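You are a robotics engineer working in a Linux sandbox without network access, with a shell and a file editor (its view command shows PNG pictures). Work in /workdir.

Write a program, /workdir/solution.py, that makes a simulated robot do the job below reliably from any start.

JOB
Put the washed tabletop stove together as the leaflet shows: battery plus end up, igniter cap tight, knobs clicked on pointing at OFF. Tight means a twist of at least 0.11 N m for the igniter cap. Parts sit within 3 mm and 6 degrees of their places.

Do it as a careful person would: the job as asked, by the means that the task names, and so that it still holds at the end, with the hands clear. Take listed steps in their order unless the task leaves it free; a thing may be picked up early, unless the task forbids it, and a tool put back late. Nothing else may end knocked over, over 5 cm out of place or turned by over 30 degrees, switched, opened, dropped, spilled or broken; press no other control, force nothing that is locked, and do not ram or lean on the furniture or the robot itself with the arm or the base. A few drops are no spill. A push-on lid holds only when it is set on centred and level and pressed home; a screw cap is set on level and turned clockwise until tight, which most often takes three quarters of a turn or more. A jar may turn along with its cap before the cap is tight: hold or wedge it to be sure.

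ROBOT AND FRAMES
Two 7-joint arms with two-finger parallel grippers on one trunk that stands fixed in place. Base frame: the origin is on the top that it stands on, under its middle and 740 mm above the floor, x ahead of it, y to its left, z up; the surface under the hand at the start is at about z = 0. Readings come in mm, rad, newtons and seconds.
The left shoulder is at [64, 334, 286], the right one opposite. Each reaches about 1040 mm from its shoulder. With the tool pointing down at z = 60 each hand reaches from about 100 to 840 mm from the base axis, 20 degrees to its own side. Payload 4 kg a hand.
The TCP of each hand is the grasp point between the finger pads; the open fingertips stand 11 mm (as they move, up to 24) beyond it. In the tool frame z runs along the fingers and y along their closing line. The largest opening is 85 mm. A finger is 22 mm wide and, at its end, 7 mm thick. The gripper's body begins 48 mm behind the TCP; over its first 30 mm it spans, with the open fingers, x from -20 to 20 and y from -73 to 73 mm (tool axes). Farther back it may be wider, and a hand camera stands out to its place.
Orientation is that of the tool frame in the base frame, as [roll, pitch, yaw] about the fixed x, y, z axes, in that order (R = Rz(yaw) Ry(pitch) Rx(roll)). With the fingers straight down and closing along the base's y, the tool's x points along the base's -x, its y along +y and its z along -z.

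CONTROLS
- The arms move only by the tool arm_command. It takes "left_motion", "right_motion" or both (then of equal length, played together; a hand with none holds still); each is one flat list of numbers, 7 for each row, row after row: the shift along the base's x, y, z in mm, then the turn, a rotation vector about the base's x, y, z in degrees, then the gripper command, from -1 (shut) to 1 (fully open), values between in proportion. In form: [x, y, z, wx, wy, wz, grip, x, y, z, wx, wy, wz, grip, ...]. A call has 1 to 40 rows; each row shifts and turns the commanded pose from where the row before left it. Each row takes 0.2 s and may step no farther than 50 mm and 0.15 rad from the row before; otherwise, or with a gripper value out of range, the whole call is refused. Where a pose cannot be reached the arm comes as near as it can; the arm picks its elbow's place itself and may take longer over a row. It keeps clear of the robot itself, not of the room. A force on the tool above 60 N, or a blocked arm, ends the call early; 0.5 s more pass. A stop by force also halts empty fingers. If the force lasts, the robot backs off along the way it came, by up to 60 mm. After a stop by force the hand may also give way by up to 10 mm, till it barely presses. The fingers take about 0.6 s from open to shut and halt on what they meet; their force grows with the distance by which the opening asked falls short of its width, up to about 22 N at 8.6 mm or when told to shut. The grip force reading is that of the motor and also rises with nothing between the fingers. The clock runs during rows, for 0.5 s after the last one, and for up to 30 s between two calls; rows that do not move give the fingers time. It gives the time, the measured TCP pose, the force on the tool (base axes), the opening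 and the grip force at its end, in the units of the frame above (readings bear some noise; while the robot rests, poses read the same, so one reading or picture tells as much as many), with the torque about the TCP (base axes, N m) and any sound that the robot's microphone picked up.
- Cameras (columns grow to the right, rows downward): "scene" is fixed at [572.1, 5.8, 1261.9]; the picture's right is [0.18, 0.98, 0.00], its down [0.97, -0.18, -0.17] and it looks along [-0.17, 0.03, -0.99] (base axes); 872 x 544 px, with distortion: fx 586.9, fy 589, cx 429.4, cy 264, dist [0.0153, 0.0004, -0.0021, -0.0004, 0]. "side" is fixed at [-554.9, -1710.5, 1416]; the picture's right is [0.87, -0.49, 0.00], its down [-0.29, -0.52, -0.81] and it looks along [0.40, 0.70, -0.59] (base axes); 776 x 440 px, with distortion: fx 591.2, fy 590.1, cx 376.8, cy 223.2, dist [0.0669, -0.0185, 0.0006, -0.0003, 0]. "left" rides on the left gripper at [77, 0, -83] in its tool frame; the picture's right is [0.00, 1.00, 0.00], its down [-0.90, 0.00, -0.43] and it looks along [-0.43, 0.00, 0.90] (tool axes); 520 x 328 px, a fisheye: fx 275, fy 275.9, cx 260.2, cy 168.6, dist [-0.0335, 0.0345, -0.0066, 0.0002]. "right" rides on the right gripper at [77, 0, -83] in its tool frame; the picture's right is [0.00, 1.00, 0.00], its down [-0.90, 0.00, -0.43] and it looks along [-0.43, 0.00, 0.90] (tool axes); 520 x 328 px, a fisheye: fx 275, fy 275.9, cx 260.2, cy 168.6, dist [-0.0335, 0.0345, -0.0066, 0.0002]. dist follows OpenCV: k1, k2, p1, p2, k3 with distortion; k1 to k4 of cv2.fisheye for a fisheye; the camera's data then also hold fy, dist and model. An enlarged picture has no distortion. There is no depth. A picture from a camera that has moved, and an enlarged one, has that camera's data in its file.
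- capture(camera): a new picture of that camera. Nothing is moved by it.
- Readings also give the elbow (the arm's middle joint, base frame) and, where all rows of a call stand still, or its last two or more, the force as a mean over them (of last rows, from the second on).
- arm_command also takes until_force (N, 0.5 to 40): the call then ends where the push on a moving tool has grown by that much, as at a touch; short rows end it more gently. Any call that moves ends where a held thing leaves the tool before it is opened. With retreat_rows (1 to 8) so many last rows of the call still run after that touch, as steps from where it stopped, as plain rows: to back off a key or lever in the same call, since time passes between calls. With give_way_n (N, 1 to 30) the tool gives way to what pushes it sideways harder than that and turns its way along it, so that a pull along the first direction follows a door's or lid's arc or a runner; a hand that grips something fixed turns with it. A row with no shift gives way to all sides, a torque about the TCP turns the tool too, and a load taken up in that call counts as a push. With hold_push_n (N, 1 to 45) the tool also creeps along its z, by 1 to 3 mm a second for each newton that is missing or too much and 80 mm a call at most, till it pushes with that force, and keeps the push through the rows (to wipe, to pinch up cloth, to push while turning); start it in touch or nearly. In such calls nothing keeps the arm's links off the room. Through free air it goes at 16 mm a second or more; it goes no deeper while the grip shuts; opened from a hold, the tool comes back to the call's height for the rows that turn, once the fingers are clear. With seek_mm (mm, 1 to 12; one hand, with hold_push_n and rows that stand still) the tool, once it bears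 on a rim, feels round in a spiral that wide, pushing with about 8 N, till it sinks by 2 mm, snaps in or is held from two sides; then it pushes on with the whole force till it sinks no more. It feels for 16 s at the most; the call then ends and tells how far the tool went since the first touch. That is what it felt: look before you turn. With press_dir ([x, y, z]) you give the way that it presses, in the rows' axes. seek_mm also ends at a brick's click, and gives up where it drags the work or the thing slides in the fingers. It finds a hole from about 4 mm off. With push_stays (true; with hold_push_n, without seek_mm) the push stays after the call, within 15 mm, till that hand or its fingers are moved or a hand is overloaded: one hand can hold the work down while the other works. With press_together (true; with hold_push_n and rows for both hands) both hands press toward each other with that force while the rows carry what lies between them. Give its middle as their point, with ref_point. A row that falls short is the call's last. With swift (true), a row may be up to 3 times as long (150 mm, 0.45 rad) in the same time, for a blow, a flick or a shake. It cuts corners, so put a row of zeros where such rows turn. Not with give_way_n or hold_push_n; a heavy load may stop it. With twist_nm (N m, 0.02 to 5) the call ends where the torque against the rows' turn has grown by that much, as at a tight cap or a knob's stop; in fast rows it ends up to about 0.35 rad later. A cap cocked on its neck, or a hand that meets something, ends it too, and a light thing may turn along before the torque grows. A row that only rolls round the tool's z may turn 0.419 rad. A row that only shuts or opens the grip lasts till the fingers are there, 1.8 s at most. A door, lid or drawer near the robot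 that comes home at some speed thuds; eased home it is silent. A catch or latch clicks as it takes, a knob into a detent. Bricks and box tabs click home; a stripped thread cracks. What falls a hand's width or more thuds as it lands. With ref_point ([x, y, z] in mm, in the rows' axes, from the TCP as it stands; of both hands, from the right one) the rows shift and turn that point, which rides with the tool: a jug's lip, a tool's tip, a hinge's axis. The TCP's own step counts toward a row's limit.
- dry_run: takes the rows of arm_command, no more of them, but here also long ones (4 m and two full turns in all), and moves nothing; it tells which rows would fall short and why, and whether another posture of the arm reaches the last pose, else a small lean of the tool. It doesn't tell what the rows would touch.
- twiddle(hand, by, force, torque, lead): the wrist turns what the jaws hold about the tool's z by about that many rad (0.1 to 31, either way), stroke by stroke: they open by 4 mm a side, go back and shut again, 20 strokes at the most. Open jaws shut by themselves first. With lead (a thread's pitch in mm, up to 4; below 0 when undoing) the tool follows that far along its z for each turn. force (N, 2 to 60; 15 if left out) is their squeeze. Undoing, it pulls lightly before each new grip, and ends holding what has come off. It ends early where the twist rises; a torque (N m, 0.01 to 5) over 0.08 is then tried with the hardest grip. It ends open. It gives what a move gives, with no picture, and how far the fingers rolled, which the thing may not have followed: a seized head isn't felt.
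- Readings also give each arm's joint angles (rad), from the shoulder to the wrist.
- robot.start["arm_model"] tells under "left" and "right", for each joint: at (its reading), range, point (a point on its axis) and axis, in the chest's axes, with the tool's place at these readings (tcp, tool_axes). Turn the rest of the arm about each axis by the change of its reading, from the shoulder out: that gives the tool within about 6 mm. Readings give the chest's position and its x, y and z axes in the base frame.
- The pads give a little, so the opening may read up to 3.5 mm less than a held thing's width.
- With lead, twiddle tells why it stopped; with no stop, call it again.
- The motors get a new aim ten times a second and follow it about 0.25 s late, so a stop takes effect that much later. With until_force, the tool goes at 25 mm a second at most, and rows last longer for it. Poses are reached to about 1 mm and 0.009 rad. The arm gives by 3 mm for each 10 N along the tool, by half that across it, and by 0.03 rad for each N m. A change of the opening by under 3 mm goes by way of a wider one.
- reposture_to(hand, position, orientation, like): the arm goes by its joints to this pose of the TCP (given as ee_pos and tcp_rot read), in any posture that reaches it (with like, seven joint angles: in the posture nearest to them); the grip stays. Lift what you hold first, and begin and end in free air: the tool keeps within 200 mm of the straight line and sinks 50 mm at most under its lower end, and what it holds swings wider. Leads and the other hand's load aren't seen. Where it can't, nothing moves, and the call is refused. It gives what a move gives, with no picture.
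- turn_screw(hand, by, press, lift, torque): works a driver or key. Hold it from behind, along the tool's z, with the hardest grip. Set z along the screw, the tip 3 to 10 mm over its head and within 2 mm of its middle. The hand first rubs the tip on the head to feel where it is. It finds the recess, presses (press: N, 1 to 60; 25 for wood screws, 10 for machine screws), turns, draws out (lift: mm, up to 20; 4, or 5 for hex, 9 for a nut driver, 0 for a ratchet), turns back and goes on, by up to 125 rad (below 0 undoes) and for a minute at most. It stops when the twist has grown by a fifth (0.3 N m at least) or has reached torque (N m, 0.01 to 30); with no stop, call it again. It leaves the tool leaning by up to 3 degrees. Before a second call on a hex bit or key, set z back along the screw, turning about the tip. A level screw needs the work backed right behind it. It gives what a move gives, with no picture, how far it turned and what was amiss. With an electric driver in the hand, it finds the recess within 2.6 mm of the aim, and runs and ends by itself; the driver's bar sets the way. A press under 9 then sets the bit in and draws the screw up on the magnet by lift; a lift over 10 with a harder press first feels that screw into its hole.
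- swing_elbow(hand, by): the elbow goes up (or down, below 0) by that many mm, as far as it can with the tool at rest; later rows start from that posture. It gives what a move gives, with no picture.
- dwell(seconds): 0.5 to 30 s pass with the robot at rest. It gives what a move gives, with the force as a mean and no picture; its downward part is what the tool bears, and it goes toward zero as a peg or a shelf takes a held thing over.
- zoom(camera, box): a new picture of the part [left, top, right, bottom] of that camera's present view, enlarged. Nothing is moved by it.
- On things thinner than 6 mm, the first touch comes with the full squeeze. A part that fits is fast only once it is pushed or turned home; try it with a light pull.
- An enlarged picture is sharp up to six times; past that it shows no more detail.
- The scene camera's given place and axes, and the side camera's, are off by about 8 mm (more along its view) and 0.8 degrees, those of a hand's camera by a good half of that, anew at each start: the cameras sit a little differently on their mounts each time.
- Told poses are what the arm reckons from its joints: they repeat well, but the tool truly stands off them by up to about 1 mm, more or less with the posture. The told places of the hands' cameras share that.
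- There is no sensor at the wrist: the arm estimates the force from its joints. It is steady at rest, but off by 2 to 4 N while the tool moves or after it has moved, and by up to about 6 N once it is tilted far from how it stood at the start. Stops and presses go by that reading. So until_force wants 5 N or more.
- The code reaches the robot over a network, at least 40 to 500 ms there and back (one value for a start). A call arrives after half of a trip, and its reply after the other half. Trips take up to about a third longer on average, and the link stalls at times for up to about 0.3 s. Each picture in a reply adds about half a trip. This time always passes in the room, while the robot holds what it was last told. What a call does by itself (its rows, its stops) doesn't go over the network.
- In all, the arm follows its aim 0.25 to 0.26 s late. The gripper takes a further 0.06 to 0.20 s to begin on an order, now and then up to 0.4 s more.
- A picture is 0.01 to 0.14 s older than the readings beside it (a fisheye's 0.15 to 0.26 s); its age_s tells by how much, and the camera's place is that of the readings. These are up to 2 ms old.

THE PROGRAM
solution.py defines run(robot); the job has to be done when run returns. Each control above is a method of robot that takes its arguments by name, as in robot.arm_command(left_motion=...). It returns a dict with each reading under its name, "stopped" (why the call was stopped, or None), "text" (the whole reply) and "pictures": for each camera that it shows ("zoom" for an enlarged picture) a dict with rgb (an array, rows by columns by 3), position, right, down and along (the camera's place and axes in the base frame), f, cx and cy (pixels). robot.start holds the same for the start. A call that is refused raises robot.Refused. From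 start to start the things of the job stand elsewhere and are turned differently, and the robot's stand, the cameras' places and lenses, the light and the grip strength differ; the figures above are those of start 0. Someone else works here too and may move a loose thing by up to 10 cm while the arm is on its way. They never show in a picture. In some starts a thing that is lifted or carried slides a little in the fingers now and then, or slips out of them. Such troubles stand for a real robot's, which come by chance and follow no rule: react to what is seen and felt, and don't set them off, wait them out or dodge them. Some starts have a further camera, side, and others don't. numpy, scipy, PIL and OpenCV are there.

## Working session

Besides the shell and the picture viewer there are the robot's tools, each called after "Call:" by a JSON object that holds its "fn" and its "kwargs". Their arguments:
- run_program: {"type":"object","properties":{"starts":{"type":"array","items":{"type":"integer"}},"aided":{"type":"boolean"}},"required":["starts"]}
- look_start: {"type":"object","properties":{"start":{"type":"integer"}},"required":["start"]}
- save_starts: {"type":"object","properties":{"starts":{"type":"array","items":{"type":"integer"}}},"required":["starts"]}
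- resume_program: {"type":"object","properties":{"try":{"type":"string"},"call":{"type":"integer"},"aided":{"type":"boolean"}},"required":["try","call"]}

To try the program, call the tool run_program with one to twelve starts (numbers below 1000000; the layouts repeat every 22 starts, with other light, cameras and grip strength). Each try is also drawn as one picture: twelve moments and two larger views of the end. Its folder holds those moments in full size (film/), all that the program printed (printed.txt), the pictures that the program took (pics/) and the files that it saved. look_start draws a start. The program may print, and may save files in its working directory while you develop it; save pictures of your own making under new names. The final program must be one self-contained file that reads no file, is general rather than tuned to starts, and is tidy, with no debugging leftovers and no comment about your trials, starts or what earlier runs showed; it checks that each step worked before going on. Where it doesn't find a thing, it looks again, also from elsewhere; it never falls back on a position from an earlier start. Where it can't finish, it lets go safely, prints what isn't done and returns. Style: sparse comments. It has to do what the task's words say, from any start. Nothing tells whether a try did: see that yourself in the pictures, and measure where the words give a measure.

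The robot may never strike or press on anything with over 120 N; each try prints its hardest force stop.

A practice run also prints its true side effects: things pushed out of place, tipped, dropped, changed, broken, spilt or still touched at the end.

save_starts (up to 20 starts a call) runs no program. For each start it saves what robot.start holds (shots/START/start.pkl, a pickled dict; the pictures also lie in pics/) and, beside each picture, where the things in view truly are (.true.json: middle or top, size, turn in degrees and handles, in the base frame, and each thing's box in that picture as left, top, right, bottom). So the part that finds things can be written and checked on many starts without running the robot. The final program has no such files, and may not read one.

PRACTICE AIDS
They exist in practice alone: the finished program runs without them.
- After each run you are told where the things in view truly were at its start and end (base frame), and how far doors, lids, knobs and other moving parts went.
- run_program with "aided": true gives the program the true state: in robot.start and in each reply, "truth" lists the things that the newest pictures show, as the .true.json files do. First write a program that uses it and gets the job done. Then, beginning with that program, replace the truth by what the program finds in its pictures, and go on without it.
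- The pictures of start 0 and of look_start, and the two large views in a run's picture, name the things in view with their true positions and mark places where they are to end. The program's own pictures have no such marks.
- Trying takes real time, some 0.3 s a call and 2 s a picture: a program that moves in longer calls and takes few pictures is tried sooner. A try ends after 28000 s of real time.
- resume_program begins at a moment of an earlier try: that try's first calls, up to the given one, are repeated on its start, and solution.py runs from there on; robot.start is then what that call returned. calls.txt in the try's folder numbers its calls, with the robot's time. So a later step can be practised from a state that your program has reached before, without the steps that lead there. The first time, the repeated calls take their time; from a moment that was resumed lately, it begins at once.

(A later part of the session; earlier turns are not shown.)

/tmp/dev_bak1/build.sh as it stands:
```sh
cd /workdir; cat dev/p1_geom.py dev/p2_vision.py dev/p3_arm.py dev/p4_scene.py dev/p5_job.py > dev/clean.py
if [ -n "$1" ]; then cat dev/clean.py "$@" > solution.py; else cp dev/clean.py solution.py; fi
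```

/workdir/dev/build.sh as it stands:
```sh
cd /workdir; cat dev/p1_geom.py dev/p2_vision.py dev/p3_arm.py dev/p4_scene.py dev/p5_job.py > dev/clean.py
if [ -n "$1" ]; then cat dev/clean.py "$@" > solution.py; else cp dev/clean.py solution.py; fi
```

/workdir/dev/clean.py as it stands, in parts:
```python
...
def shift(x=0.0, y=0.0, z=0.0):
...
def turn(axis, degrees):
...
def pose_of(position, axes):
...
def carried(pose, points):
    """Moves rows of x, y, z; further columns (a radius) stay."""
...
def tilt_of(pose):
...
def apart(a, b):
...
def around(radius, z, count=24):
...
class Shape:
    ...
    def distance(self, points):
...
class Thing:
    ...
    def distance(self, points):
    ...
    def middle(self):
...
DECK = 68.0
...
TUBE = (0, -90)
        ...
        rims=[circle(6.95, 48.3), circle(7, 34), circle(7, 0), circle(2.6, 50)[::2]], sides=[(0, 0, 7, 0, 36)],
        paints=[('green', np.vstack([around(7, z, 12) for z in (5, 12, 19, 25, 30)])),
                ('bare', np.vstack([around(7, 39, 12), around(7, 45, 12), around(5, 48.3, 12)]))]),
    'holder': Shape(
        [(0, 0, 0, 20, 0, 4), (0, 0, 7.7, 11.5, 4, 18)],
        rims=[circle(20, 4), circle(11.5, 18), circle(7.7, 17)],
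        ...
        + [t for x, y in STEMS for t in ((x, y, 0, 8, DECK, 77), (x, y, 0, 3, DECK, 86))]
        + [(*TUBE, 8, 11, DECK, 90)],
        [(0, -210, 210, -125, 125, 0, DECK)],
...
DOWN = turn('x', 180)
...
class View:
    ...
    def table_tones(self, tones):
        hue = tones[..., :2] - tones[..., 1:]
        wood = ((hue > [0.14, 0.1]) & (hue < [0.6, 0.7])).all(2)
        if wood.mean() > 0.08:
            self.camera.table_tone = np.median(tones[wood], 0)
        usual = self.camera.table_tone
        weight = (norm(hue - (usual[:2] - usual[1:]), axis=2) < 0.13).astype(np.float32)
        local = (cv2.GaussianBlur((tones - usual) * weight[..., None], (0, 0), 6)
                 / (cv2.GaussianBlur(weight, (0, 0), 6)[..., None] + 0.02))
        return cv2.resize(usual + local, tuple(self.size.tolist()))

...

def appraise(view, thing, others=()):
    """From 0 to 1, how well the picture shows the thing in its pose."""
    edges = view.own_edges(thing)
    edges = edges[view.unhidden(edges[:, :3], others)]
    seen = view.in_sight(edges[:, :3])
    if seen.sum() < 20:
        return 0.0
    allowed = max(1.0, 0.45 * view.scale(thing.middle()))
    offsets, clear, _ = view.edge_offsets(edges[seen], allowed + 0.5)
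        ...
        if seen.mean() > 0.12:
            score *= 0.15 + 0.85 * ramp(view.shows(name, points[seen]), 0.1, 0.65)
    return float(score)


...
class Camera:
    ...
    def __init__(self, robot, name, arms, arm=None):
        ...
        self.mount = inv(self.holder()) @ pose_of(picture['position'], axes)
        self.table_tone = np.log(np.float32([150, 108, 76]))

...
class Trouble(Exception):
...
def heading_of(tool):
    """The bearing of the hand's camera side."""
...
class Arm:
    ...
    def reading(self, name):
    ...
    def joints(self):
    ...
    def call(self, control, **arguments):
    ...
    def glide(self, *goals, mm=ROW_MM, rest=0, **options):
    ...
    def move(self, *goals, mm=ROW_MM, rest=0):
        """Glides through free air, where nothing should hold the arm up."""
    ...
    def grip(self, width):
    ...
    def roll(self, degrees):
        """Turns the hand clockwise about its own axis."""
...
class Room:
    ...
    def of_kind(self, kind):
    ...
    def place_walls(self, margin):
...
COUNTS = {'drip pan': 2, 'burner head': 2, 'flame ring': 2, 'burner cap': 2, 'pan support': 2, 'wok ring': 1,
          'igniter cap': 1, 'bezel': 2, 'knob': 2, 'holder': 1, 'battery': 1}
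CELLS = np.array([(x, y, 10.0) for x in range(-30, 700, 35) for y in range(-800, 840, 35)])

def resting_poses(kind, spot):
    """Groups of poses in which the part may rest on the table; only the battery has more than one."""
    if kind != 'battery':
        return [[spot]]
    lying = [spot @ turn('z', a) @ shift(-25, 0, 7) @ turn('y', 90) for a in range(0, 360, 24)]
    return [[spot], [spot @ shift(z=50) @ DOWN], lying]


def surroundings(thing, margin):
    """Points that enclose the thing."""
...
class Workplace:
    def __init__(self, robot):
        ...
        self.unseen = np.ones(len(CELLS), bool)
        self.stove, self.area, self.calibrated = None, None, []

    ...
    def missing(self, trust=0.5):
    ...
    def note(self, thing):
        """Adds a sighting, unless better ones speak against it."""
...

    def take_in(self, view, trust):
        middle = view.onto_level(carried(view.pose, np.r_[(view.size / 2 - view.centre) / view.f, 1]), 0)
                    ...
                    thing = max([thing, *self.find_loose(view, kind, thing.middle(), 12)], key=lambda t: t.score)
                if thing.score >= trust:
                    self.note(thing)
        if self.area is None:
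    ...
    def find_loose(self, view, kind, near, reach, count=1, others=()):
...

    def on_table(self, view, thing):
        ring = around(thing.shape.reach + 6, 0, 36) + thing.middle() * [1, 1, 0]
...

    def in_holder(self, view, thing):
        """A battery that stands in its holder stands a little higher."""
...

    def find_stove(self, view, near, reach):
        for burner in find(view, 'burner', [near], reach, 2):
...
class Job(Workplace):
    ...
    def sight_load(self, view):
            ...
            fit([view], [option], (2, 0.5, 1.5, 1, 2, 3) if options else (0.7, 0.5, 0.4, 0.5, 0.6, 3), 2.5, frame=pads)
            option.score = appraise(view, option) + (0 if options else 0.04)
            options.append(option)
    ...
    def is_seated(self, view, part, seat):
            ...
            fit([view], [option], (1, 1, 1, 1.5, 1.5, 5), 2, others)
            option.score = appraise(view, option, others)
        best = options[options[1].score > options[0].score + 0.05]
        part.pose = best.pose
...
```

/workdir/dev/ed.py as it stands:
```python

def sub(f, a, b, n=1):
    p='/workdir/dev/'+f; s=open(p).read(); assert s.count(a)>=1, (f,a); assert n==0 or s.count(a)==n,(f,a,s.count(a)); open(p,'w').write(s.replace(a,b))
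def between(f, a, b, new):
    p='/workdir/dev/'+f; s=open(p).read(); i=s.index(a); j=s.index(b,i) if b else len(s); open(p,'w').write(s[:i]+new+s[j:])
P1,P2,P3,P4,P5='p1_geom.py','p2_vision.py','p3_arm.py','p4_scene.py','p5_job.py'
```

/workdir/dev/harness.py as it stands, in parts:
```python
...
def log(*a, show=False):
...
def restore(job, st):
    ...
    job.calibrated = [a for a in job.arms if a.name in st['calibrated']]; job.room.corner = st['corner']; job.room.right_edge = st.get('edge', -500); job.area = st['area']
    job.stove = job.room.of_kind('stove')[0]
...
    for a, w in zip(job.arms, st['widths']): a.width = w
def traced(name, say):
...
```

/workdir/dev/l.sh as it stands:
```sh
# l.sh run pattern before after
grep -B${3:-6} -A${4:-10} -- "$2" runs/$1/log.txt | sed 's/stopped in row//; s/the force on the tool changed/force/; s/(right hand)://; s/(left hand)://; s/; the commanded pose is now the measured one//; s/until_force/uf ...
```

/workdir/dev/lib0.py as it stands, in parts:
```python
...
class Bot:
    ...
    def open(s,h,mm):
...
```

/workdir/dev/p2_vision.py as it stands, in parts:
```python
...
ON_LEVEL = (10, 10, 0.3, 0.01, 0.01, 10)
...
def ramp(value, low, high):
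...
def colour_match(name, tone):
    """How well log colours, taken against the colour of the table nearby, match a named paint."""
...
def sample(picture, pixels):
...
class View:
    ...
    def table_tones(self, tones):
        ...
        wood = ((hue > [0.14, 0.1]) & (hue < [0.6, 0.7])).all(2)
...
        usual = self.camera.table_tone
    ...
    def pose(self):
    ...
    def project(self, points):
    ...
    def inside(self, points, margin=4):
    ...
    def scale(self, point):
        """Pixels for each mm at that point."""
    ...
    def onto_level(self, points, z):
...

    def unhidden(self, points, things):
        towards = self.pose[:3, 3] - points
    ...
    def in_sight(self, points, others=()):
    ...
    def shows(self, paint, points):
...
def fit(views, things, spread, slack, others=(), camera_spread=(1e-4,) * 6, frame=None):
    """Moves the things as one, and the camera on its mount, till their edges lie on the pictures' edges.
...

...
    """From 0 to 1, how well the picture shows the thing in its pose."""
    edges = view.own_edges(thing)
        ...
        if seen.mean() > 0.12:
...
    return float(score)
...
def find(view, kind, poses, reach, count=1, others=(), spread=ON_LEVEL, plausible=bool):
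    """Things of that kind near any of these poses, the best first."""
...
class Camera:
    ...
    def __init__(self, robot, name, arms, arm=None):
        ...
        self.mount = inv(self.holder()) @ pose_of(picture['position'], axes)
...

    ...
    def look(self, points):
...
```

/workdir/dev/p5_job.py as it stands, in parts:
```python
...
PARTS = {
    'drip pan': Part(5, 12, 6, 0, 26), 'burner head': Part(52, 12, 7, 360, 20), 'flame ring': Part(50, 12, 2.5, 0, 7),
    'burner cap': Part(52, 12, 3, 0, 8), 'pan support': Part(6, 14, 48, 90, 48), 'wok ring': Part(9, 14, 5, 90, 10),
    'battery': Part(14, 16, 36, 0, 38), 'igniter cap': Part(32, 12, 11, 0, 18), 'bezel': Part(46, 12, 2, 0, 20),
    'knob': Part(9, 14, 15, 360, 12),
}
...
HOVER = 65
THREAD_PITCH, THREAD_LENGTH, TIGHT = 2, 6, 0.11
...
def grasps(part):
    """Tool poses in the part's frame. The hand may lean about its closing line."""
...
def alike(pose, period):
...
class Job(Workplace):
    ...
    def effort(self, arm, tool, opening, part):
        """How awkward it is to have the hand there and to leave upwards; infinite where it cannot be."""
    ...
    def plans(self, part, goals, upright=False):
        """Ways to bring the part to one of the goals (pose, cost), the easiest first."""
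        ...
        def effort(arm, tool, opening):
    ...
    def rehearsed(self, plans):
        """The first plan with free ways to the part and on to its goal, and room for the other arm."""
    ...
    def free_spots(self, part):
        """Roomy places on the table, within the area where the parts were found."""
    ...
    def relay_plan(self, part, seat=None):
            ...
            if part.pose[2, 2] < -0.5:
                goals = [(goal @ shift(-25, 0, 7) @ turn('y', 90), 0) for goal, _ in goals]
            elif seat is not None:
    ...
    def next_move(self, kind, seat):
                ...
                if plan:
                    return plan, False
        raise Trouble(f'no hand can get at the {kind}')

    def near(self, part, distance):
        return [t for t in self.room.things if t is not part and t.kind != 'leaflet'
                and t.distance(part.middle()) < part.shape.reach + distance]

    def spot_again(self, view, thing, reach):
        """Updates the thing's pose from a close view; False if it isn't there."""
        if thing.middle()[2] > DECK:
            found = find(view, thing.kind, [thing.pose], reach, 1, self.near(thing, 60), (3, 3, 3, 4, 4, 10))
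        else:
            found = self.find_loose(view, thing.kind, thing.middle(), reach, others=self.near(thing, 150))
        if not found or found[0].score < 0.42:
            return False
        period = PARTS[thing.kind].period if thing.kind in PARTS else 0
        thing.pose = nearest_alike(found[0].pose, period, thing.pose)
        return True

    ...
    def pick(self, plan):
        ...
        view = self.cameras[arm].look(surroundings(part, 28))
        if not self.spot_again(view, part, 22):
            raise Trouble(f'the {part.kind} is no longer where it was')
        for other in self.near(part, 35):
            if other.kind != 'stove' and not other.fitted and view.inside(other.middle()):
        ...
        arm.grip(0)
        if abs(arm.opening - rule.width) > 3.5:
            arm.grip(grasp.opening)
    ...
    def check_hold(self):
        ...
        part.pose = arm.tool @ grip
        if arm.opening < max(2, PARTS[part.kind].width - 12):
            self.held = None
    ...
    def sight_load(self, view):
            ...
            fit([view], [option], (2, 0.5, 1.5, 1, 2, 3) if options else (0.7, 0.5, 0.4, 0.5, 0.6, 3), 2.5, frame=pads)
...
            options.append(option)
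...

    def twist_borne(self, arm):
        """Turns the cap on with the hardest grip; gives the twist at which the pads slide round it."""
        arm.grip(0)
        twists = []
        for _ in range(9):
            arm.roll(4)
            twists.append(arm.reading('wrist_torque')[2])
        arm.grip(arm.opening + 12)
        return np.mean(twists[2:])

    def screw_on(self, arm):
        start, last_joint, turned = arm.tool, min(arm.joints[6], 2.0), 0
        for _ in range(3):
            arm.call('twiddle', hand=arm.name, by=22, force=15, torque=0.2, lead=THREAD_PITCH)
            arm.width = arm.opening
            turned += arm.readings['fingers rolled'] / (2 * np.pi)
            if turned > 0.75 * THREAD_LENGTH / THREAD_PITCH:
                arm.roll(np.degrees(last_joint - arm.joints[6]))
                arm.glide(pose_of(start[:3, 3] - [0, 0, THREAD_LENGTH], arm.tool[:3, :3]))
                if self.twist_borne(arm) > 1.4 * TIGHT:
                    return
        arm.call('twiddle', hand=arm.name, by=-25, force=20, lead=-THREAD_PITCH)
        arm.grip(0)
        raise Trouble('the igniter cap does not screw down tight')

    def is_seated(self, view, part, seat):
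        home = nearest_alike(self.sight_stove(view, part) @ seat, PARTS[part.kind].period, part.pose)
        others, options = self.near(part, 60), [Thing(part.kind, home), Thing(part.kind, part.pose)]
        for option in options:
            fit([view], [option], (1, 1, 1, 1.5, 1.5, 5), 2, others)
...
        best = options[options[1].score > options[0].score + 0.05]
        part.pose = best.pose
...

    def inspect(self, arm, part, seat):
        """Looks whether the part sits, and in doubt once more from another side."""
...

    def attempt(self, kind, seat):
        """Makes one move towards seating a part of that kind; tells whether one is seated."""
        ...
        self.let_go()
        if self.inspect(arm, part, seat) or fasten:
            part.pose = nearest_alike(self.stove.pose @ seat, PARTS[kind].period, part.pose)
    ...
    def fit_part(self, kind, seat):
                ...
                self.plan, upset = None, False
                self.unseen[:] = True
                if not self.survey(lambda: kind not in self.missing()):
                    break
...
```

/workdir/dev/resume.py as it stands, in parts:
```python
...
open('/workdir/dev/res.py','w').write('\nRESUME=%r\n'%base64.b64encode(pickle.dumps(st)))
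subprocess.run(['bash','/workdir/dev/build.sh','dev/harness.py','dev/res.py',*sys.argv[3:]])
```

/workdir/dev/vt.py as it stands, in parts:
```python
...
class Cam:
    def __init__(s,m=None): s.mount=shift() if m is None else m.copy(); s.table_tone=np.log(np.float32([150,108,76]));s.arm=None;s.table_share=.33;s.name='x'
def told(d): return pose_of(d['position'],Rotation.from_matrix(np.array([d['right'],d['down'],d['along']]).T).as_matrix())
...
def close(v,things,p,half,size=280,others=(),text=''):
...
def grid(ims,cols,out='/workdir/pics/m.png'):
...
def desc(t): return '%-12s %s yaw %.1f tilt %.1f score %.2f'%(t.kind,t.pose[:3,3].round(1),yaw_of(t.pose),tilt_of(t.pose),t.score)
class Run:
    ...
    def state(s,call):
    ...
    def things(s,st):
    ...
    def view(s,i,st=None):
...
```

View /workdir/pics/m.png

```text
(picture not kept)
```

```bash
cd /workdir; cat > /tmp/e.py <<'E'
exec(open('/workdir/dev/ed.py').read())
sub(P2,'''        if wood.mean() > 0.08:
            self.camera.table_tone = np.median(tones[wood], 0)''','''        if wood.mean() > min(0.33, self.camera.table_share):
            self.camera.table_tone, self.camera.table_share = np.median(tones[wood], 0), wood.mean()''')
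sub(P2,"        self.table_tone = np.log(np.float32([150, 108, 76]))","        self.table_tone, self.table_share = np.log(np.float32([150, 108, 76])), 0.08")
sub(P2,'''def appraise(view, thing, others=()):
    """From 0 to 1, how well the picture shows the thing in its pose."""''','''def appraise(view, thing, others=(), paint_weight=0.85):
    """From 0 to 1, how well the picture shows the thing in its pose."""''')
sub(P2,"score *= 0.15 + 0.85 * ramp(view.shows(name, points[seen]), 0.1, 0.65)","score *= 1 - paint_weight * ramp(view.shows(name, points[seen]), 0.65, 0.1)")
sub(P5,"option.score = appraise(view, option) + (0 if options else 0.04)","option.score = appraise(view, option, paint_weight=0.3) + (0 if options else 0.04)")
sub(P5,"            option.score = appraise(view, option, others)\n","            option.score = appraise(view, option, others, paint_weight=0.3)\n")
sub('vt.py',"s.arm=None;","s.arm=None;s.table_share=.33;")
sub('harness.py',"    job.stove = job.room.of_kind('stove')[0]\n","    job.stove = job.room.of_kind('stove')[0]\n    for c in (job.scene, *job.cameras.values()): c.table_share = .33\n")
E
python3 /tmp/e.py; cat >> dev/vt.py <<'E'
def offline_job(r,call):
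    """A Job with the state and readings of that call; it cannot move."""
    rd=dict(r.d['start'])
    for n,k,x in r.d['tape'][:call]:
        if not isinstance(x,str) and n!='zoom': rd.update(x)
    rd['pictures']={c:dict(f=1,cx=1,cy=1,rgb=np.zeros((2,2,3)),right=[1,0,0],down=[0,1,0],along=[0,0,1],position=[0,0,0]) for c in ('scene','left','right')}
    class R: start=rd
    job=Job(R);st=r.state(call-1);job.room.things[:]=r.things(st)
    for c in (job.scene,*job.cameras.values()): c.mount,c.table_tone,c.f,c.centre,c.size=st['mounts'][c.name]
    job.calibrated=[a for a in job.arms if a.name in st['calibrated']];job.room.corner=st['corner'];job.room.right_edge=st['edge'];job.area=st['area']
    job.stove=(job.room.of_kind('stove') or [None])[0]
    for a,w in zip(job.arms,st['widths']): a.width=w
    return job
E
grep -n "take_in" runs/014_start2/log.txt | head -12 | cut -c1-150; cat > /tmp/g.py <<'E'
exec(open('/workdir/dev/vt.py').read())
r=Run('014_start2');j=offline_job(r,209)
b=j.room.of_kind('battery')[0];print(desc(b))
print([s[:2,3] for s in j.free_spots(b)])
for arm in j.arms:
    e=[(round(180-tilt_of(b.pose@g.tool)),j.effort(arm,b.pose@g.tool,g.opening,b)) for g in grasps(b)]
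    print(arm.name,{l:min(x for a,x in e if a==l) for l,_ in e})
spot=j.free_spots(b)[0]
goals=[(g@shift(-25,0,7)@turn('y',90),0) for g in alike(spot,30)]
print(sorted({round(tilt_of(g@x.tool)) for g,_ in goals[:1] for x in grasps(b)})[-5:])
print(len(j.plans(b,goals)))
ims=[]
for i in range(len(r.pics)):
    if r.pics[i][1]=='scene':
        v=r.view(i,r.state(100))
        if v.inside(b.middle()):
            f=j.find_loose(v,'battery',b.middle(),20);print(i,[desc(t) for t in f[:4]]);ims+=[close(v,[],b.middle(),40),close(v,f[:1],b.middle(),40)]
grid(ims,6)
E
python3 /tmp/g.py
```

```text
1:  2     0 take_in scene missing ['drip pan', 'flame ring', 'pan support', 'wok ring', 'igniter cap', 'bezel', 'knob', 'holder', 'battery'] #0
3:  4     0 take_in scene missing ['drip pan', 'pan support', 'bezel', 'battery'] #3
4:  5     0 take_in scene missing ['pan support', 'bezel', 'battery'] #4
5:  6     0 take_in scene missing ['pan support', 'battery'] #5
6:  7     0 take_in scene missing ['pan support', 'battery'] #6
7:  8     0 take_in scene missing ['pan support', 'battery'] #7
8:  9     0 take_in scene missing ['pan support', 'battery'] #8
9: 10     0 take_in scene missing ['pan support', 'battery'] #9
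14: 17    25 take_in scene missing ['battery'] #13
15: 18    25 take_in scene missing ['battery'] #14
16: 19    25 take_in scene missing ['battery'] #15
23: 28    50 take_in scene missing ['battery'] #19
battery      [ 396.2 -470.6   54. ] yaw -180.0 tilt 180.0 score 0.87
[array([460., 145.]), array([ 495., -345.]), array([425., 320.]), array([460.,  40.]), array([ 495., -450.]), array([460., -65.])]
left {0: inf, 45: np.float64(0.8268477501619839), 55: np.float64(1.0787892106666166), 35: np.float64(1.5318640266769443), 62: np.float64(0.8113458012414996)}
right {0: np.float64(0.005104127066147501), 45: np.float64(0.0022794998347155614), 55: np.float64(0.9034403203276477), 35: np.float64(0.00238456956657696), 62: np.float64(0.9626218505260045)}
[140, 142, 145, 149, 152]
0
1 ['battery      [ 400.9 -474.5    4. ] yaw -0.0 tilt 0.0 score 0.20']
3 ['battery      [ 401.5 -474.8    4. ] yaw 0.0 tilt 0.0 score 0.16']
8 ['battery      [ 401.4 -474.7    4. ] yaw -0.0 tilt 0.0 score 0.22', 'battery      [ 401.9 -474.1   54. ] yaw -180.0 tilt 180.0 score 0.17']
19 ['battery      [ 401.4 -474.8    4. ] yaw 0.0 tilt 0.0 score 0.17', 'battery      [ 401.7 -474.    54. ] yaw -180.0 tilt 180.0 score 0.15', 'battery      [ 404.6 -470.5   54. ] yaw -180.0 tilt 180.0 score 0.15']
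20 ['battery      [ 401.1 -474.5    4. ] yaw -0.0 tilt 0.0 score 0.26', 'battery      [ 401.4 -474.    54. ] yaw -180.0 tilt 180.0 score 0.21']
```

View /workdir/pics/m.png

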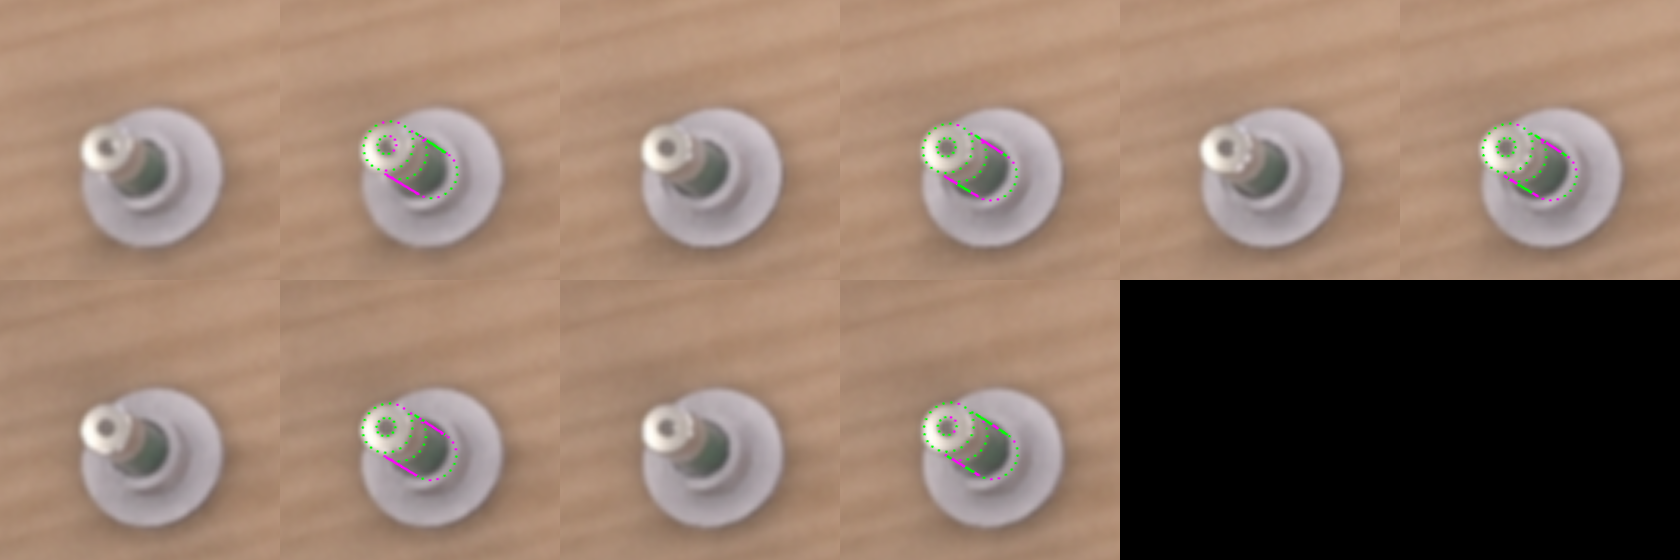

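```bash
cd /workdir; grep -n "take_in" runs/014_start2/log.txt | sed -n 13,20p | cut -c1-150; sed -n '/STATE battery/,$p' runs/014_start2/log.txt | head -5 | cut -c1-200; cat > /tmp/g.py <<'E'
exec(open('/workdir/dev/vt.py').read())
r=Run('014_start2');j=offline_job(r,209)
b=j.room.of_kind('battery')[0];h=j.room.of_kind('holder')[0]
for spot in j.free_spots(b):
    goals=[(g@shift(-25,0,7)@turn('y',90),0) for g in alike(spot,30)]
    p=j.plans(b,goals);print(spot[:2,3],len(p),p and j.rehearsed(p) is not None)
v=r.view(20,r.state(100));t=j.find_loose(v,'battery',b.middle(),20)[0]
for name,p in t.shape.paints[:1]:
    p=carried(t.pose,p);s=v.in_sight(p,[t,h]);tone=sample(v.tone,v.project(p[s]));print(np.c_[p[s][:,2],tone[:,0]-tone[:,1],tone[:,1]-tone[:,2],colour_match(name,tone)])
ims=[]
for i in range(21,26):
        v=r.view(i,r.state(100))
        if v.inside(b.middle()):
            f=j.find_loose(v,'battery',b.middle(),20);print(i,v.camera.name,[desc(t) for t in f[:4]]);ims+=[close(v,[],b.middle(),40),close(v,f[:1],b.middle(),40)]
grid(ims,6)
E
python3 /tmp/g.py
```

```text
24: 29    50 take_in scene missing ['battery'] #20
27: 32    60 take_in right missing ['battery'] #21
30: 35    77 take_in left missing [] #22
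195:141   285 take_in right missing [] #45
195   379 STATE battery
195   379 next_move == right igniter cap [ 456.1 -512.5    0. ] y-0.9 t0.0 s0.96 cost 0.01 lean 0 open 44 final False goal [ 460. -240.    0.] 
196   387     21r R  [ 456.7 -512.6   99.1] F [-0.5 -1.1  1.4] Tz 0.05 op 44.5  
197   387 spot_again True igniter cap [ 458.4 -510.6   -0. ] y-0.9 t0.0 s0.96 sc 0.95 #58
197   387 spot_again True holder [ 403.6 -473.6    0. ] y-0.9 t0.0 s0.76 sc 0.97 #58
[460. 145.] 0 []
[ 495. -345.] 0 []
[425. 320.] 0 []
[460.  40.] 0 []
[ 495. -450.] 0 []
[460. -65.] 0 []
[[ 9.   -0.23 -0.24  0.  ]
 [ 9.   -0.21 -0.25  0.  ]
 [ 9.   -0.21 -0.26  0.  ]
 [ 9.   -0.21 -0.25  0.  ]
 [ 9.   -0.22 -0.24  0.  ]
 [ 9.   -0.23 -0.2   0.  ]
 [ 9.   -0.22 -0.24  0.  ]
 [16.   -0.27 -0.2   0.03]
 [16.   -0.31 -0.17  0.5 ]
 [16.   -0.3  -0.2   0.2 ]
 [16.   -0.26 -0.21  0.  ]
 [16.   -0.22 -0.23  0.  ]
 [16.   -0.2  -0.19  0.  ]
 [16.   -0.24 -0.2   0.  ]
 [23.   -0.3  -0.15  0.68]
 [23.   -0.4  -0.09  1.  ]
 [23.   -0.4  -0.11  0.93]
 [23.   -0.29 -0.16  0.51]
 [23.   -0.21 -0.22  0.  ]
 [23.   -0.16 -0.19  0.  ]
 [23.   -0.22 -0.19  0.  ]
 [29.   -0.28 -0.13  0.77]
 [29.   -0.4  -0.06  1.  ]
 [29.   -0.4  -0.09  1.  ]
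 [29.   -0.26 -0.17  0.26]
 [29.   -0.19 -0.22  0.  ]
 [29.   -0.15 -0.19  0.  ]
 [29.   -0.19 -0.18  0.  ]
 [34.   -0.22 -0.15  0.04]
 [34.   -0.32 -0.06  1.  ]
 [34.   -0.33 -0.09  1.  ]
 [34.   -0.23 -0.16  0.06]
 [34.   -0.17 -0.22  0.  ]
 [34.   -0.16 -0.19  0.  ]
 [34.   -0.16 -0.19  0.  ]]
22 left ['battery      [ 396.3 -470.6   54. ] yaw -180.0 tilt 180.0 score 0.86', 'battery      [ 398.1 -472.6    4. ] yaw 0.0 tilt 0.0 score 0.73', 'battery      [ 427.2 -502.8    7. ] yaw -241.4 tilt 90.0 score 0.47']
```

View /workdir/pics/m.png

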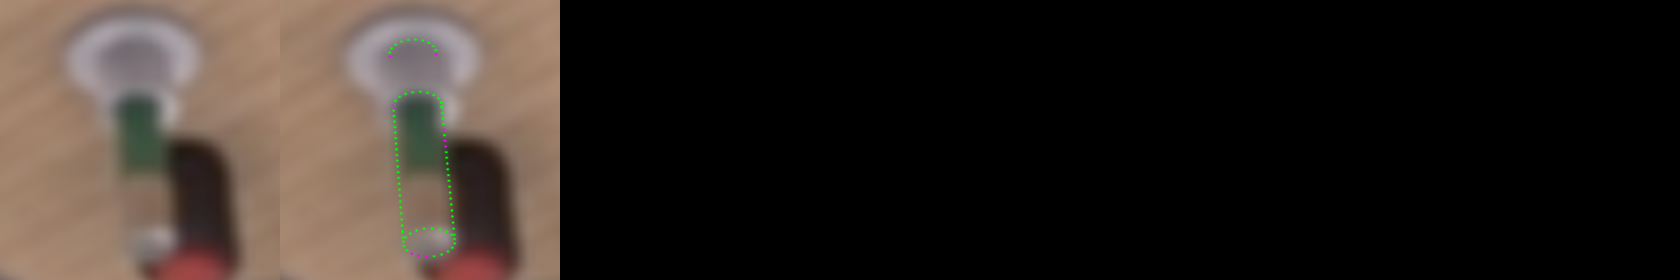

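```bash
cd /workdir; cat > /tmp/e.py <<'E'
exec(open('/workdir/dev/ed.py').read())
sub(P1,'''        paints=[('green', np.vstack([around(7, z, 12) for z in (5, 12, 19, 25, 30)])),
                ('bare', np.vstack([around(7, 39, 12), around(7, 45, 12), around(5, 48.3, 12)]))]),''','''        paints=[('green', np.vstack([around(6.3, z) for z in heights])) for heights in ((5, 10), (20, 27))]
        + [('bare', np.vstack([around(6.3, 40, 12), around(6.3, 45, 12), around(5, 48.3, 12)]))]),''')
sub(P1,"[(0, 0, 0, 20, 0, 4), (0, 0, 7.7, 11.5, 4, 18)]","[(0, 0, 0, 20, 0, 4), (0, 0, 0, 11.5, 4, 18)]")
sub(P1,"+ [(*TUBE, 8, 11, DECK, 90)],","+ [(*TUBE, 0, 11, DECK, 90)],")
sub(P4,"        self.stove, self.area, self.calibrated = None, None, []","        self.stove, self.area, self.calibrated, self.disproved = None, None, [], []")
sub(P4,'''    def take_in(self, view, trust):''','''    def disprove(self, thing):
        self.room.things.remove(thing)
        self.disproved.append(thing)

    def take_in(self, view, trust):''')
sub(P4,"                if thing.score >= trust:\n","                if thing.score >= trust and all(t.kind != kind or t.distance(thing.middle()) > 12 for t in self.disproved):\n")
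sub(P4,"                if thing.score >= trust and all(t.kind != kind or t.distance(thing.middle()) > 12 for t in self.disproved):\n","""                if thing.score >= trust and not any(t.kind == kind and apart(t.pose, thing.pose) < 12
                                                    for t in self.disproved):
""")
sub(P4,'''            self.unseen[:] = True
        return False''','''            self.unseen[:], self.disproved = True, []
        return False''')
sub(P5,'''        if not self.spot_again(view, part, 22):
            raise''','''        if not self.spot_again(view, part, 22):
            self.disprove(part)
            raise''')
sub(P5,"                goals = [(goal @ shift(-25, 0, 7) @ turn('y', 90), 0) for goal, _ in goals]","                goals = [(rolled, 0) for goal, _ in goals for rolled in alike(goal @ LYING, 30)]")
sub(P4,"    lying = [spot @ turn('z', a) @ shift(-25, 0, 7) @ turn('y', 90) for a in range(0, 360, 24)]\n    return [[spot], [spot @ shift(z=50) @ DOWN], lying]","    return [[spot], [spot @ shift(z=50) @ DOWN], [spot @ turn('z', a) @ LYING for a in range(0, 360, 24)]]")
sub(P4,"CELLS = np.array(","LYING = shift(-25, 0, 7) @ turn('y', 90)\nCELLS = np.array(")
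sub(P5,'''                    return plan, False
        raise Trouble(f'no hand can get at the {kind}')
''','''                    return plan, False
        for part in parts:
            if not self.spot_again(self.look_over(part, self.calibrated), part, 22):
                self.disprove(part)
        raise Trouble(f'no hand can get at the {kind}')

    def look_over(self, part, arms):
        """A close view of the part from a new side."""
        above = shift(*part.middle()) @ shift(z=part.shape.height / 2 + HOVER + 15)
        options = [(arm, above @ turn('z', heading_of(arm.tool) + angle) @ shift(aside) @ DOWN)
                   for arm, angle, aside in product(arms, (-80, 80, -45, 45, -125, 125), (0, -40, 40))]
        efforts = [self.effort(arm, tool, round(arm.width), part) + apart(tool, above) / 200 for arm, tool in options]
        if min(efforts) == np.inf:
            raise Trouble(f'no hand can get over the {part.kind}')
        arm, tool = options[np.argmin(efforts)]
        self.travel(arm, tool)
        return self.cameras[arm].look(surroundings(part, 28))
''')
between(P5,"    def inspect(self","    def attempt(self","")
sub(P5,"        if self.inspect(arm, part, seat) or fasten:","""        if (self.is_seated(self.cameras[arm].look(surroundings(part, 25)), part, seat)
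                or self.is_seated(self.look_over(part, [arm]), part, seat) or fasten):""")
between(P5,"    def twist_borne(self","    def is_seated(self",'''    def twist_borne(self, arm):
        """The twist that the cap stands while the pads slide round it, against the reading with open fingers."""
        def twist(degrees):
            arm.roll(degrees)
            return arm.reading('wrist_torque')[2]

        free = [twist(2) for _ in range(6)]
        arm.grip(0)
        borne = [twist(4) for _ in range(9)]
        arm.grip(arm.opening + 12)
        return np.mean(borne[2:]) - np.mean(free)

    def screw_on(self, arm):
        start, last_joint, travel = arm.tool, min(arm.joints[6], 1.9), 0
        for _ in range(5):
            stopped = arm.call('twiddle', hand=arm.name, by=22, force=15, torque=0.2, lead=THREAD_PITCH)
            arm.width = arm.opening
            travel += THREAD_PITCH * arm.readings['fingers rolled'] / (2 * np.pi)
            if stopped and travel > 0.75 * THREAD_LENGTH:
                arm.roll(np.degrees(last_joint - arm.joints[6]))
                arm.glide(pose_of(start[:3, 3] - [0, 0, THREAD_LENGTH], arm.tool[:3, :3]))
                if self.twist_borne(arm) > 1.4 * TIGHT:
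                    return
            if travel > 1.6 * THREAD_LENGTH:
                break
        arm.call('twiddle', hand=arm.name, by=-25, force=20, lead=-THREAD_PITCH)
        arm.grip(0)
        raise Trouble('the igniter cap does not screw down tight')

''')
E
python3 /tmp/e.py; cat > dev/bt.py <<'E'
exec(open('/workdir/dev/vt.py').read())
# battery hypotheses in all wide views of some runs
for run in sys.argv[1:]:
    r=Run(run);first=min(r.d['states']);j=offline_job(r,first);st=r.state(first)
    tb=[x for x in r.d['start']['truth'] if x['name']=='battery'][0];c=np.array(tb['centre'],float);out=[]
    for i,p in enumerate(r.pics):
        if p[0]>first: break
        v=r.view(i,st)
        if not v.in_sight(c[None])[0]: continue
        middle=v.onto_level(carried(v.pose,np.r_[(v.size/2-v.centre)/v.f,1]),0);reach=min(430,.55*v.size.max()/v.scale(middle))
        f=j.find_loose(v,'battery',middle,reach)
        good=lambda t:norm(t.middle()-c)<9 and abs(tilt_of(t.pose)-tb['tilt'])<20
        out.append('%d%s %.2f/%.2f'%(i,p[1][0],max([t.score for t in f if good(t)],default=0),max([t.score for t in f if not good(t)],default=0)))
    print(run,c,tb['tilt'],' | '.join(out),flush=True)
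E
(python3 dev/bt.py 014_start2 014_start0 013_start10 & python3 dev/bt.py 014_start4 014_start7; wait)
```

```text
014_start4 [ 312. -687.    7.] 90 3s 0.65/0.57 | 4s 0.66/0.60 | 5s 0.68/0.65
014_start2 [ 403. -474.   29.] 0 1s 0.00/0.00 | 3s 0.00/0.00 | 8s 0.00/0.00 | 16r 0.00/0.00 | 19s 0.00/0.00 | 20s 0.00/0.00 | 22l 0.12/0.76
014_start7 [ 277. -314.   25.] 0 0s 0.87/0.80 | 1s 0.00/0.74 | 3s 0.88/0.69 | 7s 0.85/0.74 | 8s 0.00/0.78 | 15r 0.00/0.00
014_start0 [ 438. -340.   25.] 0 0s 0.00/0.20 | 3s 0.85/0.75 | 8s 0.00/0.00 | 12r 0.00/0.00
013_start10 [ 261. -308.   25.] 0 0s 0.00/0.00 | 3s 0.00/0.73 | 7s 0.93/0.40 | 10l 0.00/0.00 | 13r 0.00/0.00 | 18r 0.00/0.29 | 19s 0.00/0.77
```

```bash
cd /workdir; cat > dev/bt.py <<'E'
exec(open('/workdir/dev/vt.py').read())
# battery hypotheses in all wide views of some runs
ims=[]
for run in sys.argv[1:]:
    r=Run(run);first=min(r.d['states']);j=offline_job(r,first);st=r.state(first)
    tb=[x for x in r.d['start']['truth'] if x['name']=='battery'][0];c=np.array(tb['centre'],float);out=[]
    for i,p in enumerate(r.pics):
        if p[0]>first: break
        v=r.view(i,st)
        if not v.in_sight(c[None])[0]: continue
        middle=v.onto_level(carried(v.pose,np.r_[(v.size/2-v.centre)/v.f,1]),0);reach=min(430,.55*v.size.max()/v.scale(middle))
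        if abs(middle-c)[:2].max()>reach or not [x for x in r.d['cases'] if x['fn']=='take_in' and x['pic']==i]: continue
        f=j.find_loose(v,'battery',middle,reach)
        good=lambda t:norm(t.middle()-c)<9 and abs(tilt_of(t.pose)-tb['tilt'])<20
        g=[t for t in f if good(t)][:1];b=[t for t in f if not good(t)][:1]
        out.append('%d%s %.2f/%.2f'%(i,p[1][0],g[0].score if g else 0,b[0].score if b else 0)+('(t%d d%d)'%(tilt_of(b[0].pose),norm(b[0].middle()-c)) if b and b[0].score>.4 else ''))
        ims.append(close(v,f[:1],f[0].middle() if f and f[0].score>.4 else c,40,200,text=run[9:]+' '+out[-1]))
    print(run,c,tb['tilt'],' | '.join(out),flush=True)
grid(ims,8)
E
python3 dev/bt.py 014_start2 014_start0 013_start10 014_start4 014_start7
```

```text
014_start2 [ 403. -474.   29.] 0 3s 0.00/0.00 | 8s 0.00/0.00 | 19s 0.00/0.00 | 20s 0.00/0.00 | 22l 0.12/0.76(t89 d51)
014_start0 [ 438. -340.   25.] 0 0s 0.00/0.20 | 3s 0.85/0.75(t179 d5) | 8s 0.00/0.00
013_start10 [ 261. -308.   25.] 0 0s 0.00/0.00 | 3s 0.00/0.73(t179 d6) | 7s 0.93/0.40 | 18r 0.00/0.29 | 19s 0.00/0.77(t179 d6)
014_start4 [ 312. -687.    7.] 90 3s 0.65/0.57(t89 d20) | 4s 0.66/0.60(t89 d20) | 5s 0.68/0.65(t90 d17)
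014_start7 [ 277. -314.   25.] 0 0s 0.87/0.80(t179 d6) | 3s 0.88/0.69(t179 d6) | 7s 0.85/0.74(t179 d6) | 8s 0.00/0.78(t179 d6)
```

View /workdir/pics/m.png

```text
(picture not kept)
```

```bash
cd /workdir; cat > /tmp/e.py <<'E'
exec(open('/workdir/dev/ed.py').read())
between(P4,"    def take_in(self","    def on_table(self",'''    def take_in(self, view, trust):
        middle = view.point_at(view.size / 2, 0)
        reach = min(430, 0.55 * view.size.max() / view.scale(middle))
        if not self.stove:
            self.find_stove(view, shift(*middle), reach)
        for kind in self.missing(0.7):
            found = self.find_loose(view, kind, middle, reach, COUNTS[kind])
            hints = self.green_spots(view) if kind == 'battery' else []
            hints += [t.middle() for t in found if 0.3 < t.score < 0.75 and not hints]
            found += [t for hint in hints for t in self.find_loose(view, kind, hint, 20)]
            for thing in sorted(found, key=lambda t: -t.score):
                if thing.score >= trust and not any(t.kind == kind and apart(t.pose, thing.pose) < 12
                                                    for t in self.disproved):
                    self.note(thing)
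        if self.area is None:
            self.room.place_walls(25 if self.calibrated else 0)

    def green_spots(self, view):
        green = cv2.GaussianBlur(colour_match('green', view.tone), (0, 0), 3)
        peaks = np.argwhere((green == cv2.dilate(green, np.ones((41, 41), np.uint8))) & (green > 0.2))
        spots = []
        for spot in (view.point_at(peak[::-1], 15) for peak in sorted(peaks, key=lambda peak: -green[tuple(peak)])):
            if all(norm(spot - other) > 20 for other in spots):
                spots.append(spot)
        return [spot for spot in spots[:30] if self.on_table(view, Thing('battery', shift(*spot[:2])))][:4]

    def find_loose(self, view, kind, near, reach, count=1, others=()):
        others = others or self.room.of_kind('stove')
        found = [thing for poses in resting_poses(kind, shift(*near[:2]))
                 for thing in find(view, kind, poses, reach, count, others,
                                   plausible=lambda guess: reach < 30 or self.on_table(view, guess))]
        for holder in self.room.of_kind('holder') if kind == 'battery' else ():
            if abs(holder.middle() - near)[:2].max() < reach + 10:
                found = [t for t in found if norm((t.middle() - holder.middle())[:2]) > 20]
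                found += [self.in_holder(view, holder, poses[0]) for poses in resting_poses(kind, shift(z=4))[:2]]
        for thing in found:
            thing.score *= 0.8 if thing.pose[2, 2] < -0.5 else 1
        return sorted(found, key=lambda t: -t.score)

''')
between(P4,"    def in_holder(self","    def find_stove(self",'''    def in_holder(self, view, holder, pose):
        battery, holder = Thing('battery', holder.pose @ pose), Thing('holder', holder.pose)
        fit([view], [battery, holder], ON_LEVEL, 4)
        fit([view], [battery], (0.3, 0.3, 0.1, 1, 1, 1), 1, [holder])
        battery.score, battery.view = appraise(view, battery, [holder]), view
        return battery

''')
sub(P2,'''    def unhidden(self, points, things):''','''    def point_at(self, pixel, z):
        return self.onto_level(carried(self.pose, np.r_[(pixel - self.centre) / self.f, 1]), z)

    def unhidden(self, points, things):''')
E
python3 /tmp/e.py; time python3 dev/bt.py 014_start2 014_start0 013_start10 014_start4 014_start7
```

```text
014_start2 [ 403. -474.   29.] 0 3s 0.68/0.05 | 8s 0.69/0.06 | 19s 0.58/0.05 | 20s 0.61/0.06 | 22l 0.72/0.76(t89 d51)
014_start0 [ 438. -340.   25.] 0 0s 0.00/0.16 | 3s 0.85/0.60(t179 d5) | 8s 0.00/0.03
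013_start10 [ 261. -308.   25.] 0 0s 0.00/0.03 | 3s 0.00/0.58(t179 d6) | 7s 0.93/0.32 | 18r 0.00/0.29 | 19s 0.00/0.61(t179 d6)
014_start4 [ 312. -687.    7.] 90 3s 0.65/0.57(t89 d20) | 4s 0.66/0.60(t89 d20) | 5s 0.68/0.65(t90 d17)
014_start7 [ 277. -314.   25.] 0 0s 0.87/0.64(t179 d6) | 3s 0.88/0.56(t179 d6) | 7s 0.85/0.59(t179 d6) | 8s 0.00/0.62(t179 d6)
real	0m28.473s
user	0m26.441s
sys	0m0.693s
```

```bash
cd /workdir; sed -i "s/        f=j.find_loose(v,'battery',middle,reach)/        f=[];j.note=f.append;j.missing=lambda t:['battery'];j.take_in(v,0)/" dev/bt.py; time python3 dev/bt.py 014_start2 014_start0 013_start10 014_start4 014_start7; bash dev/build.sh dev/harness.py; python3 dev/plan_test.py 0; bash dev/l.sh 014_start7 TROUBLE 4 7
```

```text
014_start2 [ 403. -474.   29.] 0 3s 0.68/0.05 | 8s 0.69/0.06 | 19s 0.58/0.05 | 20s 0.61/0.06 | 22l 0.72/0.77(t89 d51)
014_start0 [ 438. -340.   25.] 0 0s 0.86/0.57(t179 d5) | 3s 0.85/0.60(t179 d5) | 8s 0.89/0.62(t179 d5)
013_start10 [ 261. -308.   25.] 0 0s 0.94/0.59(t179 d6) | 3s 0.89/0.58(t179 d6) | 7s 0.93/0.58(t179 d6) | 18r 0.00/0.35 | 19s 0.94/0.61(t179 d6)
014_start4 [ 312. -687.    7.] 90 3s 0.66/0.57(t89 d20) | 4s 0.66/0.60(t89 d20) | 5s 0.68/0.65(t90 d17)
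014_start7 [ 277. -314.   25.] 0 0s 0.88/0.64(t179 d6) | 3s 0.89/0.56(t179 d6) | 7s 0.85/0.59(t179 d6) | 8s 0.90/0.62(t179 d6)
0 t=353 cpu=20 repos=2 arms=35 hea:L0.8 sup:L0.5/12 rin:R0.5 bat:R0.5 bez:R0.8 bez:R1.3/32 **kno:R1.5/32 kno:R0.6
133 285 next_move == left pan support [452. 480.4 -0.1] y-268.6 t0.0 s0.80 cost 0.02 lean 0 open 20 final True goal [312.5 56. 68. ] 
134 290 12r R [ 354.6 -277.6 189.9] F [-0.5 1.4 0.9] Tz -0.16 op 59.6 
135 293 11r L [481.6 512.2 136.4] F [-1.8 1.2 -0.9] Tz -0.05 op 19.6 
136 293 spot_again False pan support [452. 480.4 -0.1] y-268.6 t0.0 s0.80 sc 0.00 #41
136 293 TROUBLE the pan support is no longer where it was
137 295 3r L [481.7 511.9 200.9] F [-1.5 -2.6 0.4] Tz -0.06 op 19.6 
138 298 4r L [481.7 512.1 200.5] F [-2.5 -2.3 1.4] Tz -0.06 op 85.1 
139 298 take_in left missing [] #42
139 298 STATE pan support
139 298 next_move == left pan support [515.3 519.2 -0.2] y-88.0 t0.0 s0.82 cost 0.07 lean 0 open 20 final True goal [312.5 56. 68. ] 
140 300 4r L [486.1 487.7 136.3] F [-2. 0. 1.] Tz -0.04 op 19.9 
141 300 spot_again True pan support [515.6 519.1 -0.4] y-88.0 t0.0 s0.82 sc 0.82 TRUE d[-0.4 -0.9 -0.6] y-88.0 t0 z[0.0, 60.0] #43
--
256 622 3r L [ 161.3 -155.8 53.7] F [-1. -0.3 2.4] Tz -0.04 op 58.5 
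257 624 7r L {'uf': 8} [ 159.9 -156.8 23.6] F [-0.8 -2.2 3. ] Tz -0.03 op 58.5 
258 626 1r L [ 160. -156.9 24.1] F [-0.9 -1.1 1.2] Tz -0.02 op 42.3 
259 628 1r L [ 160. -156.9 24.1] F [-0.8 -1.1 1.1] Tz -0.01 op 58.0 
259 628 TROUBLE the fingers missed the bezel
260 630 8r L [ 160.5 -156.9 199.8] F [-1.2 -1.2 0.2] Tz -0.14 op 58.0 
261 632 4r L [ 160.3 -157.1 199.4] F [-1.6 -1.6 0.3] Tz -0.15 op 84.8 
262 632 take_in left missing ['bezel'] #63
262 632 STATE bezel
262 632 next_move == left bezel [ 159.2 -157.4 -0. ] y-0.0 t0.0 s0.65 cost 0.65 lean 0 open 58 final True goal [192.9 46.1 68. ] 
263 636 6r L [ 159.1 -157. 89.3] F [-1.2 -0.8 0.4] Tz -0.05 op 58.0 
264 636 spot_again True bezel [ 160. -156.1 0. ] y-0.0 t0.0 s0.65 sc 0.96 TRUE d[ 0. 0.9 -0.5] y174.0 t0 z[0.0, 9.0] #64
real	0m29.586s
user	0m28.980s
sys	0m0.553s
```

```bash
cd /workdir; cat > /tmp/e.py <<'E'
exec(open('/workdir/dev/ed.py').read())
sub(P5,"        if abs(arm.opening - rule.width) > 3.5:","        if not max(0.9, rule.width - 6) < arm.opening < rule.width + 3.5:")
sub(P5,"        if arm.opening < max(2, PARTS[part.kind].width - 12):","        if arm.opening < max(0.9, PARTS[part.kind].width - 12):")
E
python3 /tmp/e.py; bash dev/build.sh dev/harness.py; ls runs/014_start0
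```

```text
calls.txt
film
film.png
log.txt
pics
printed.txt
solution.py
tape.pkl
```

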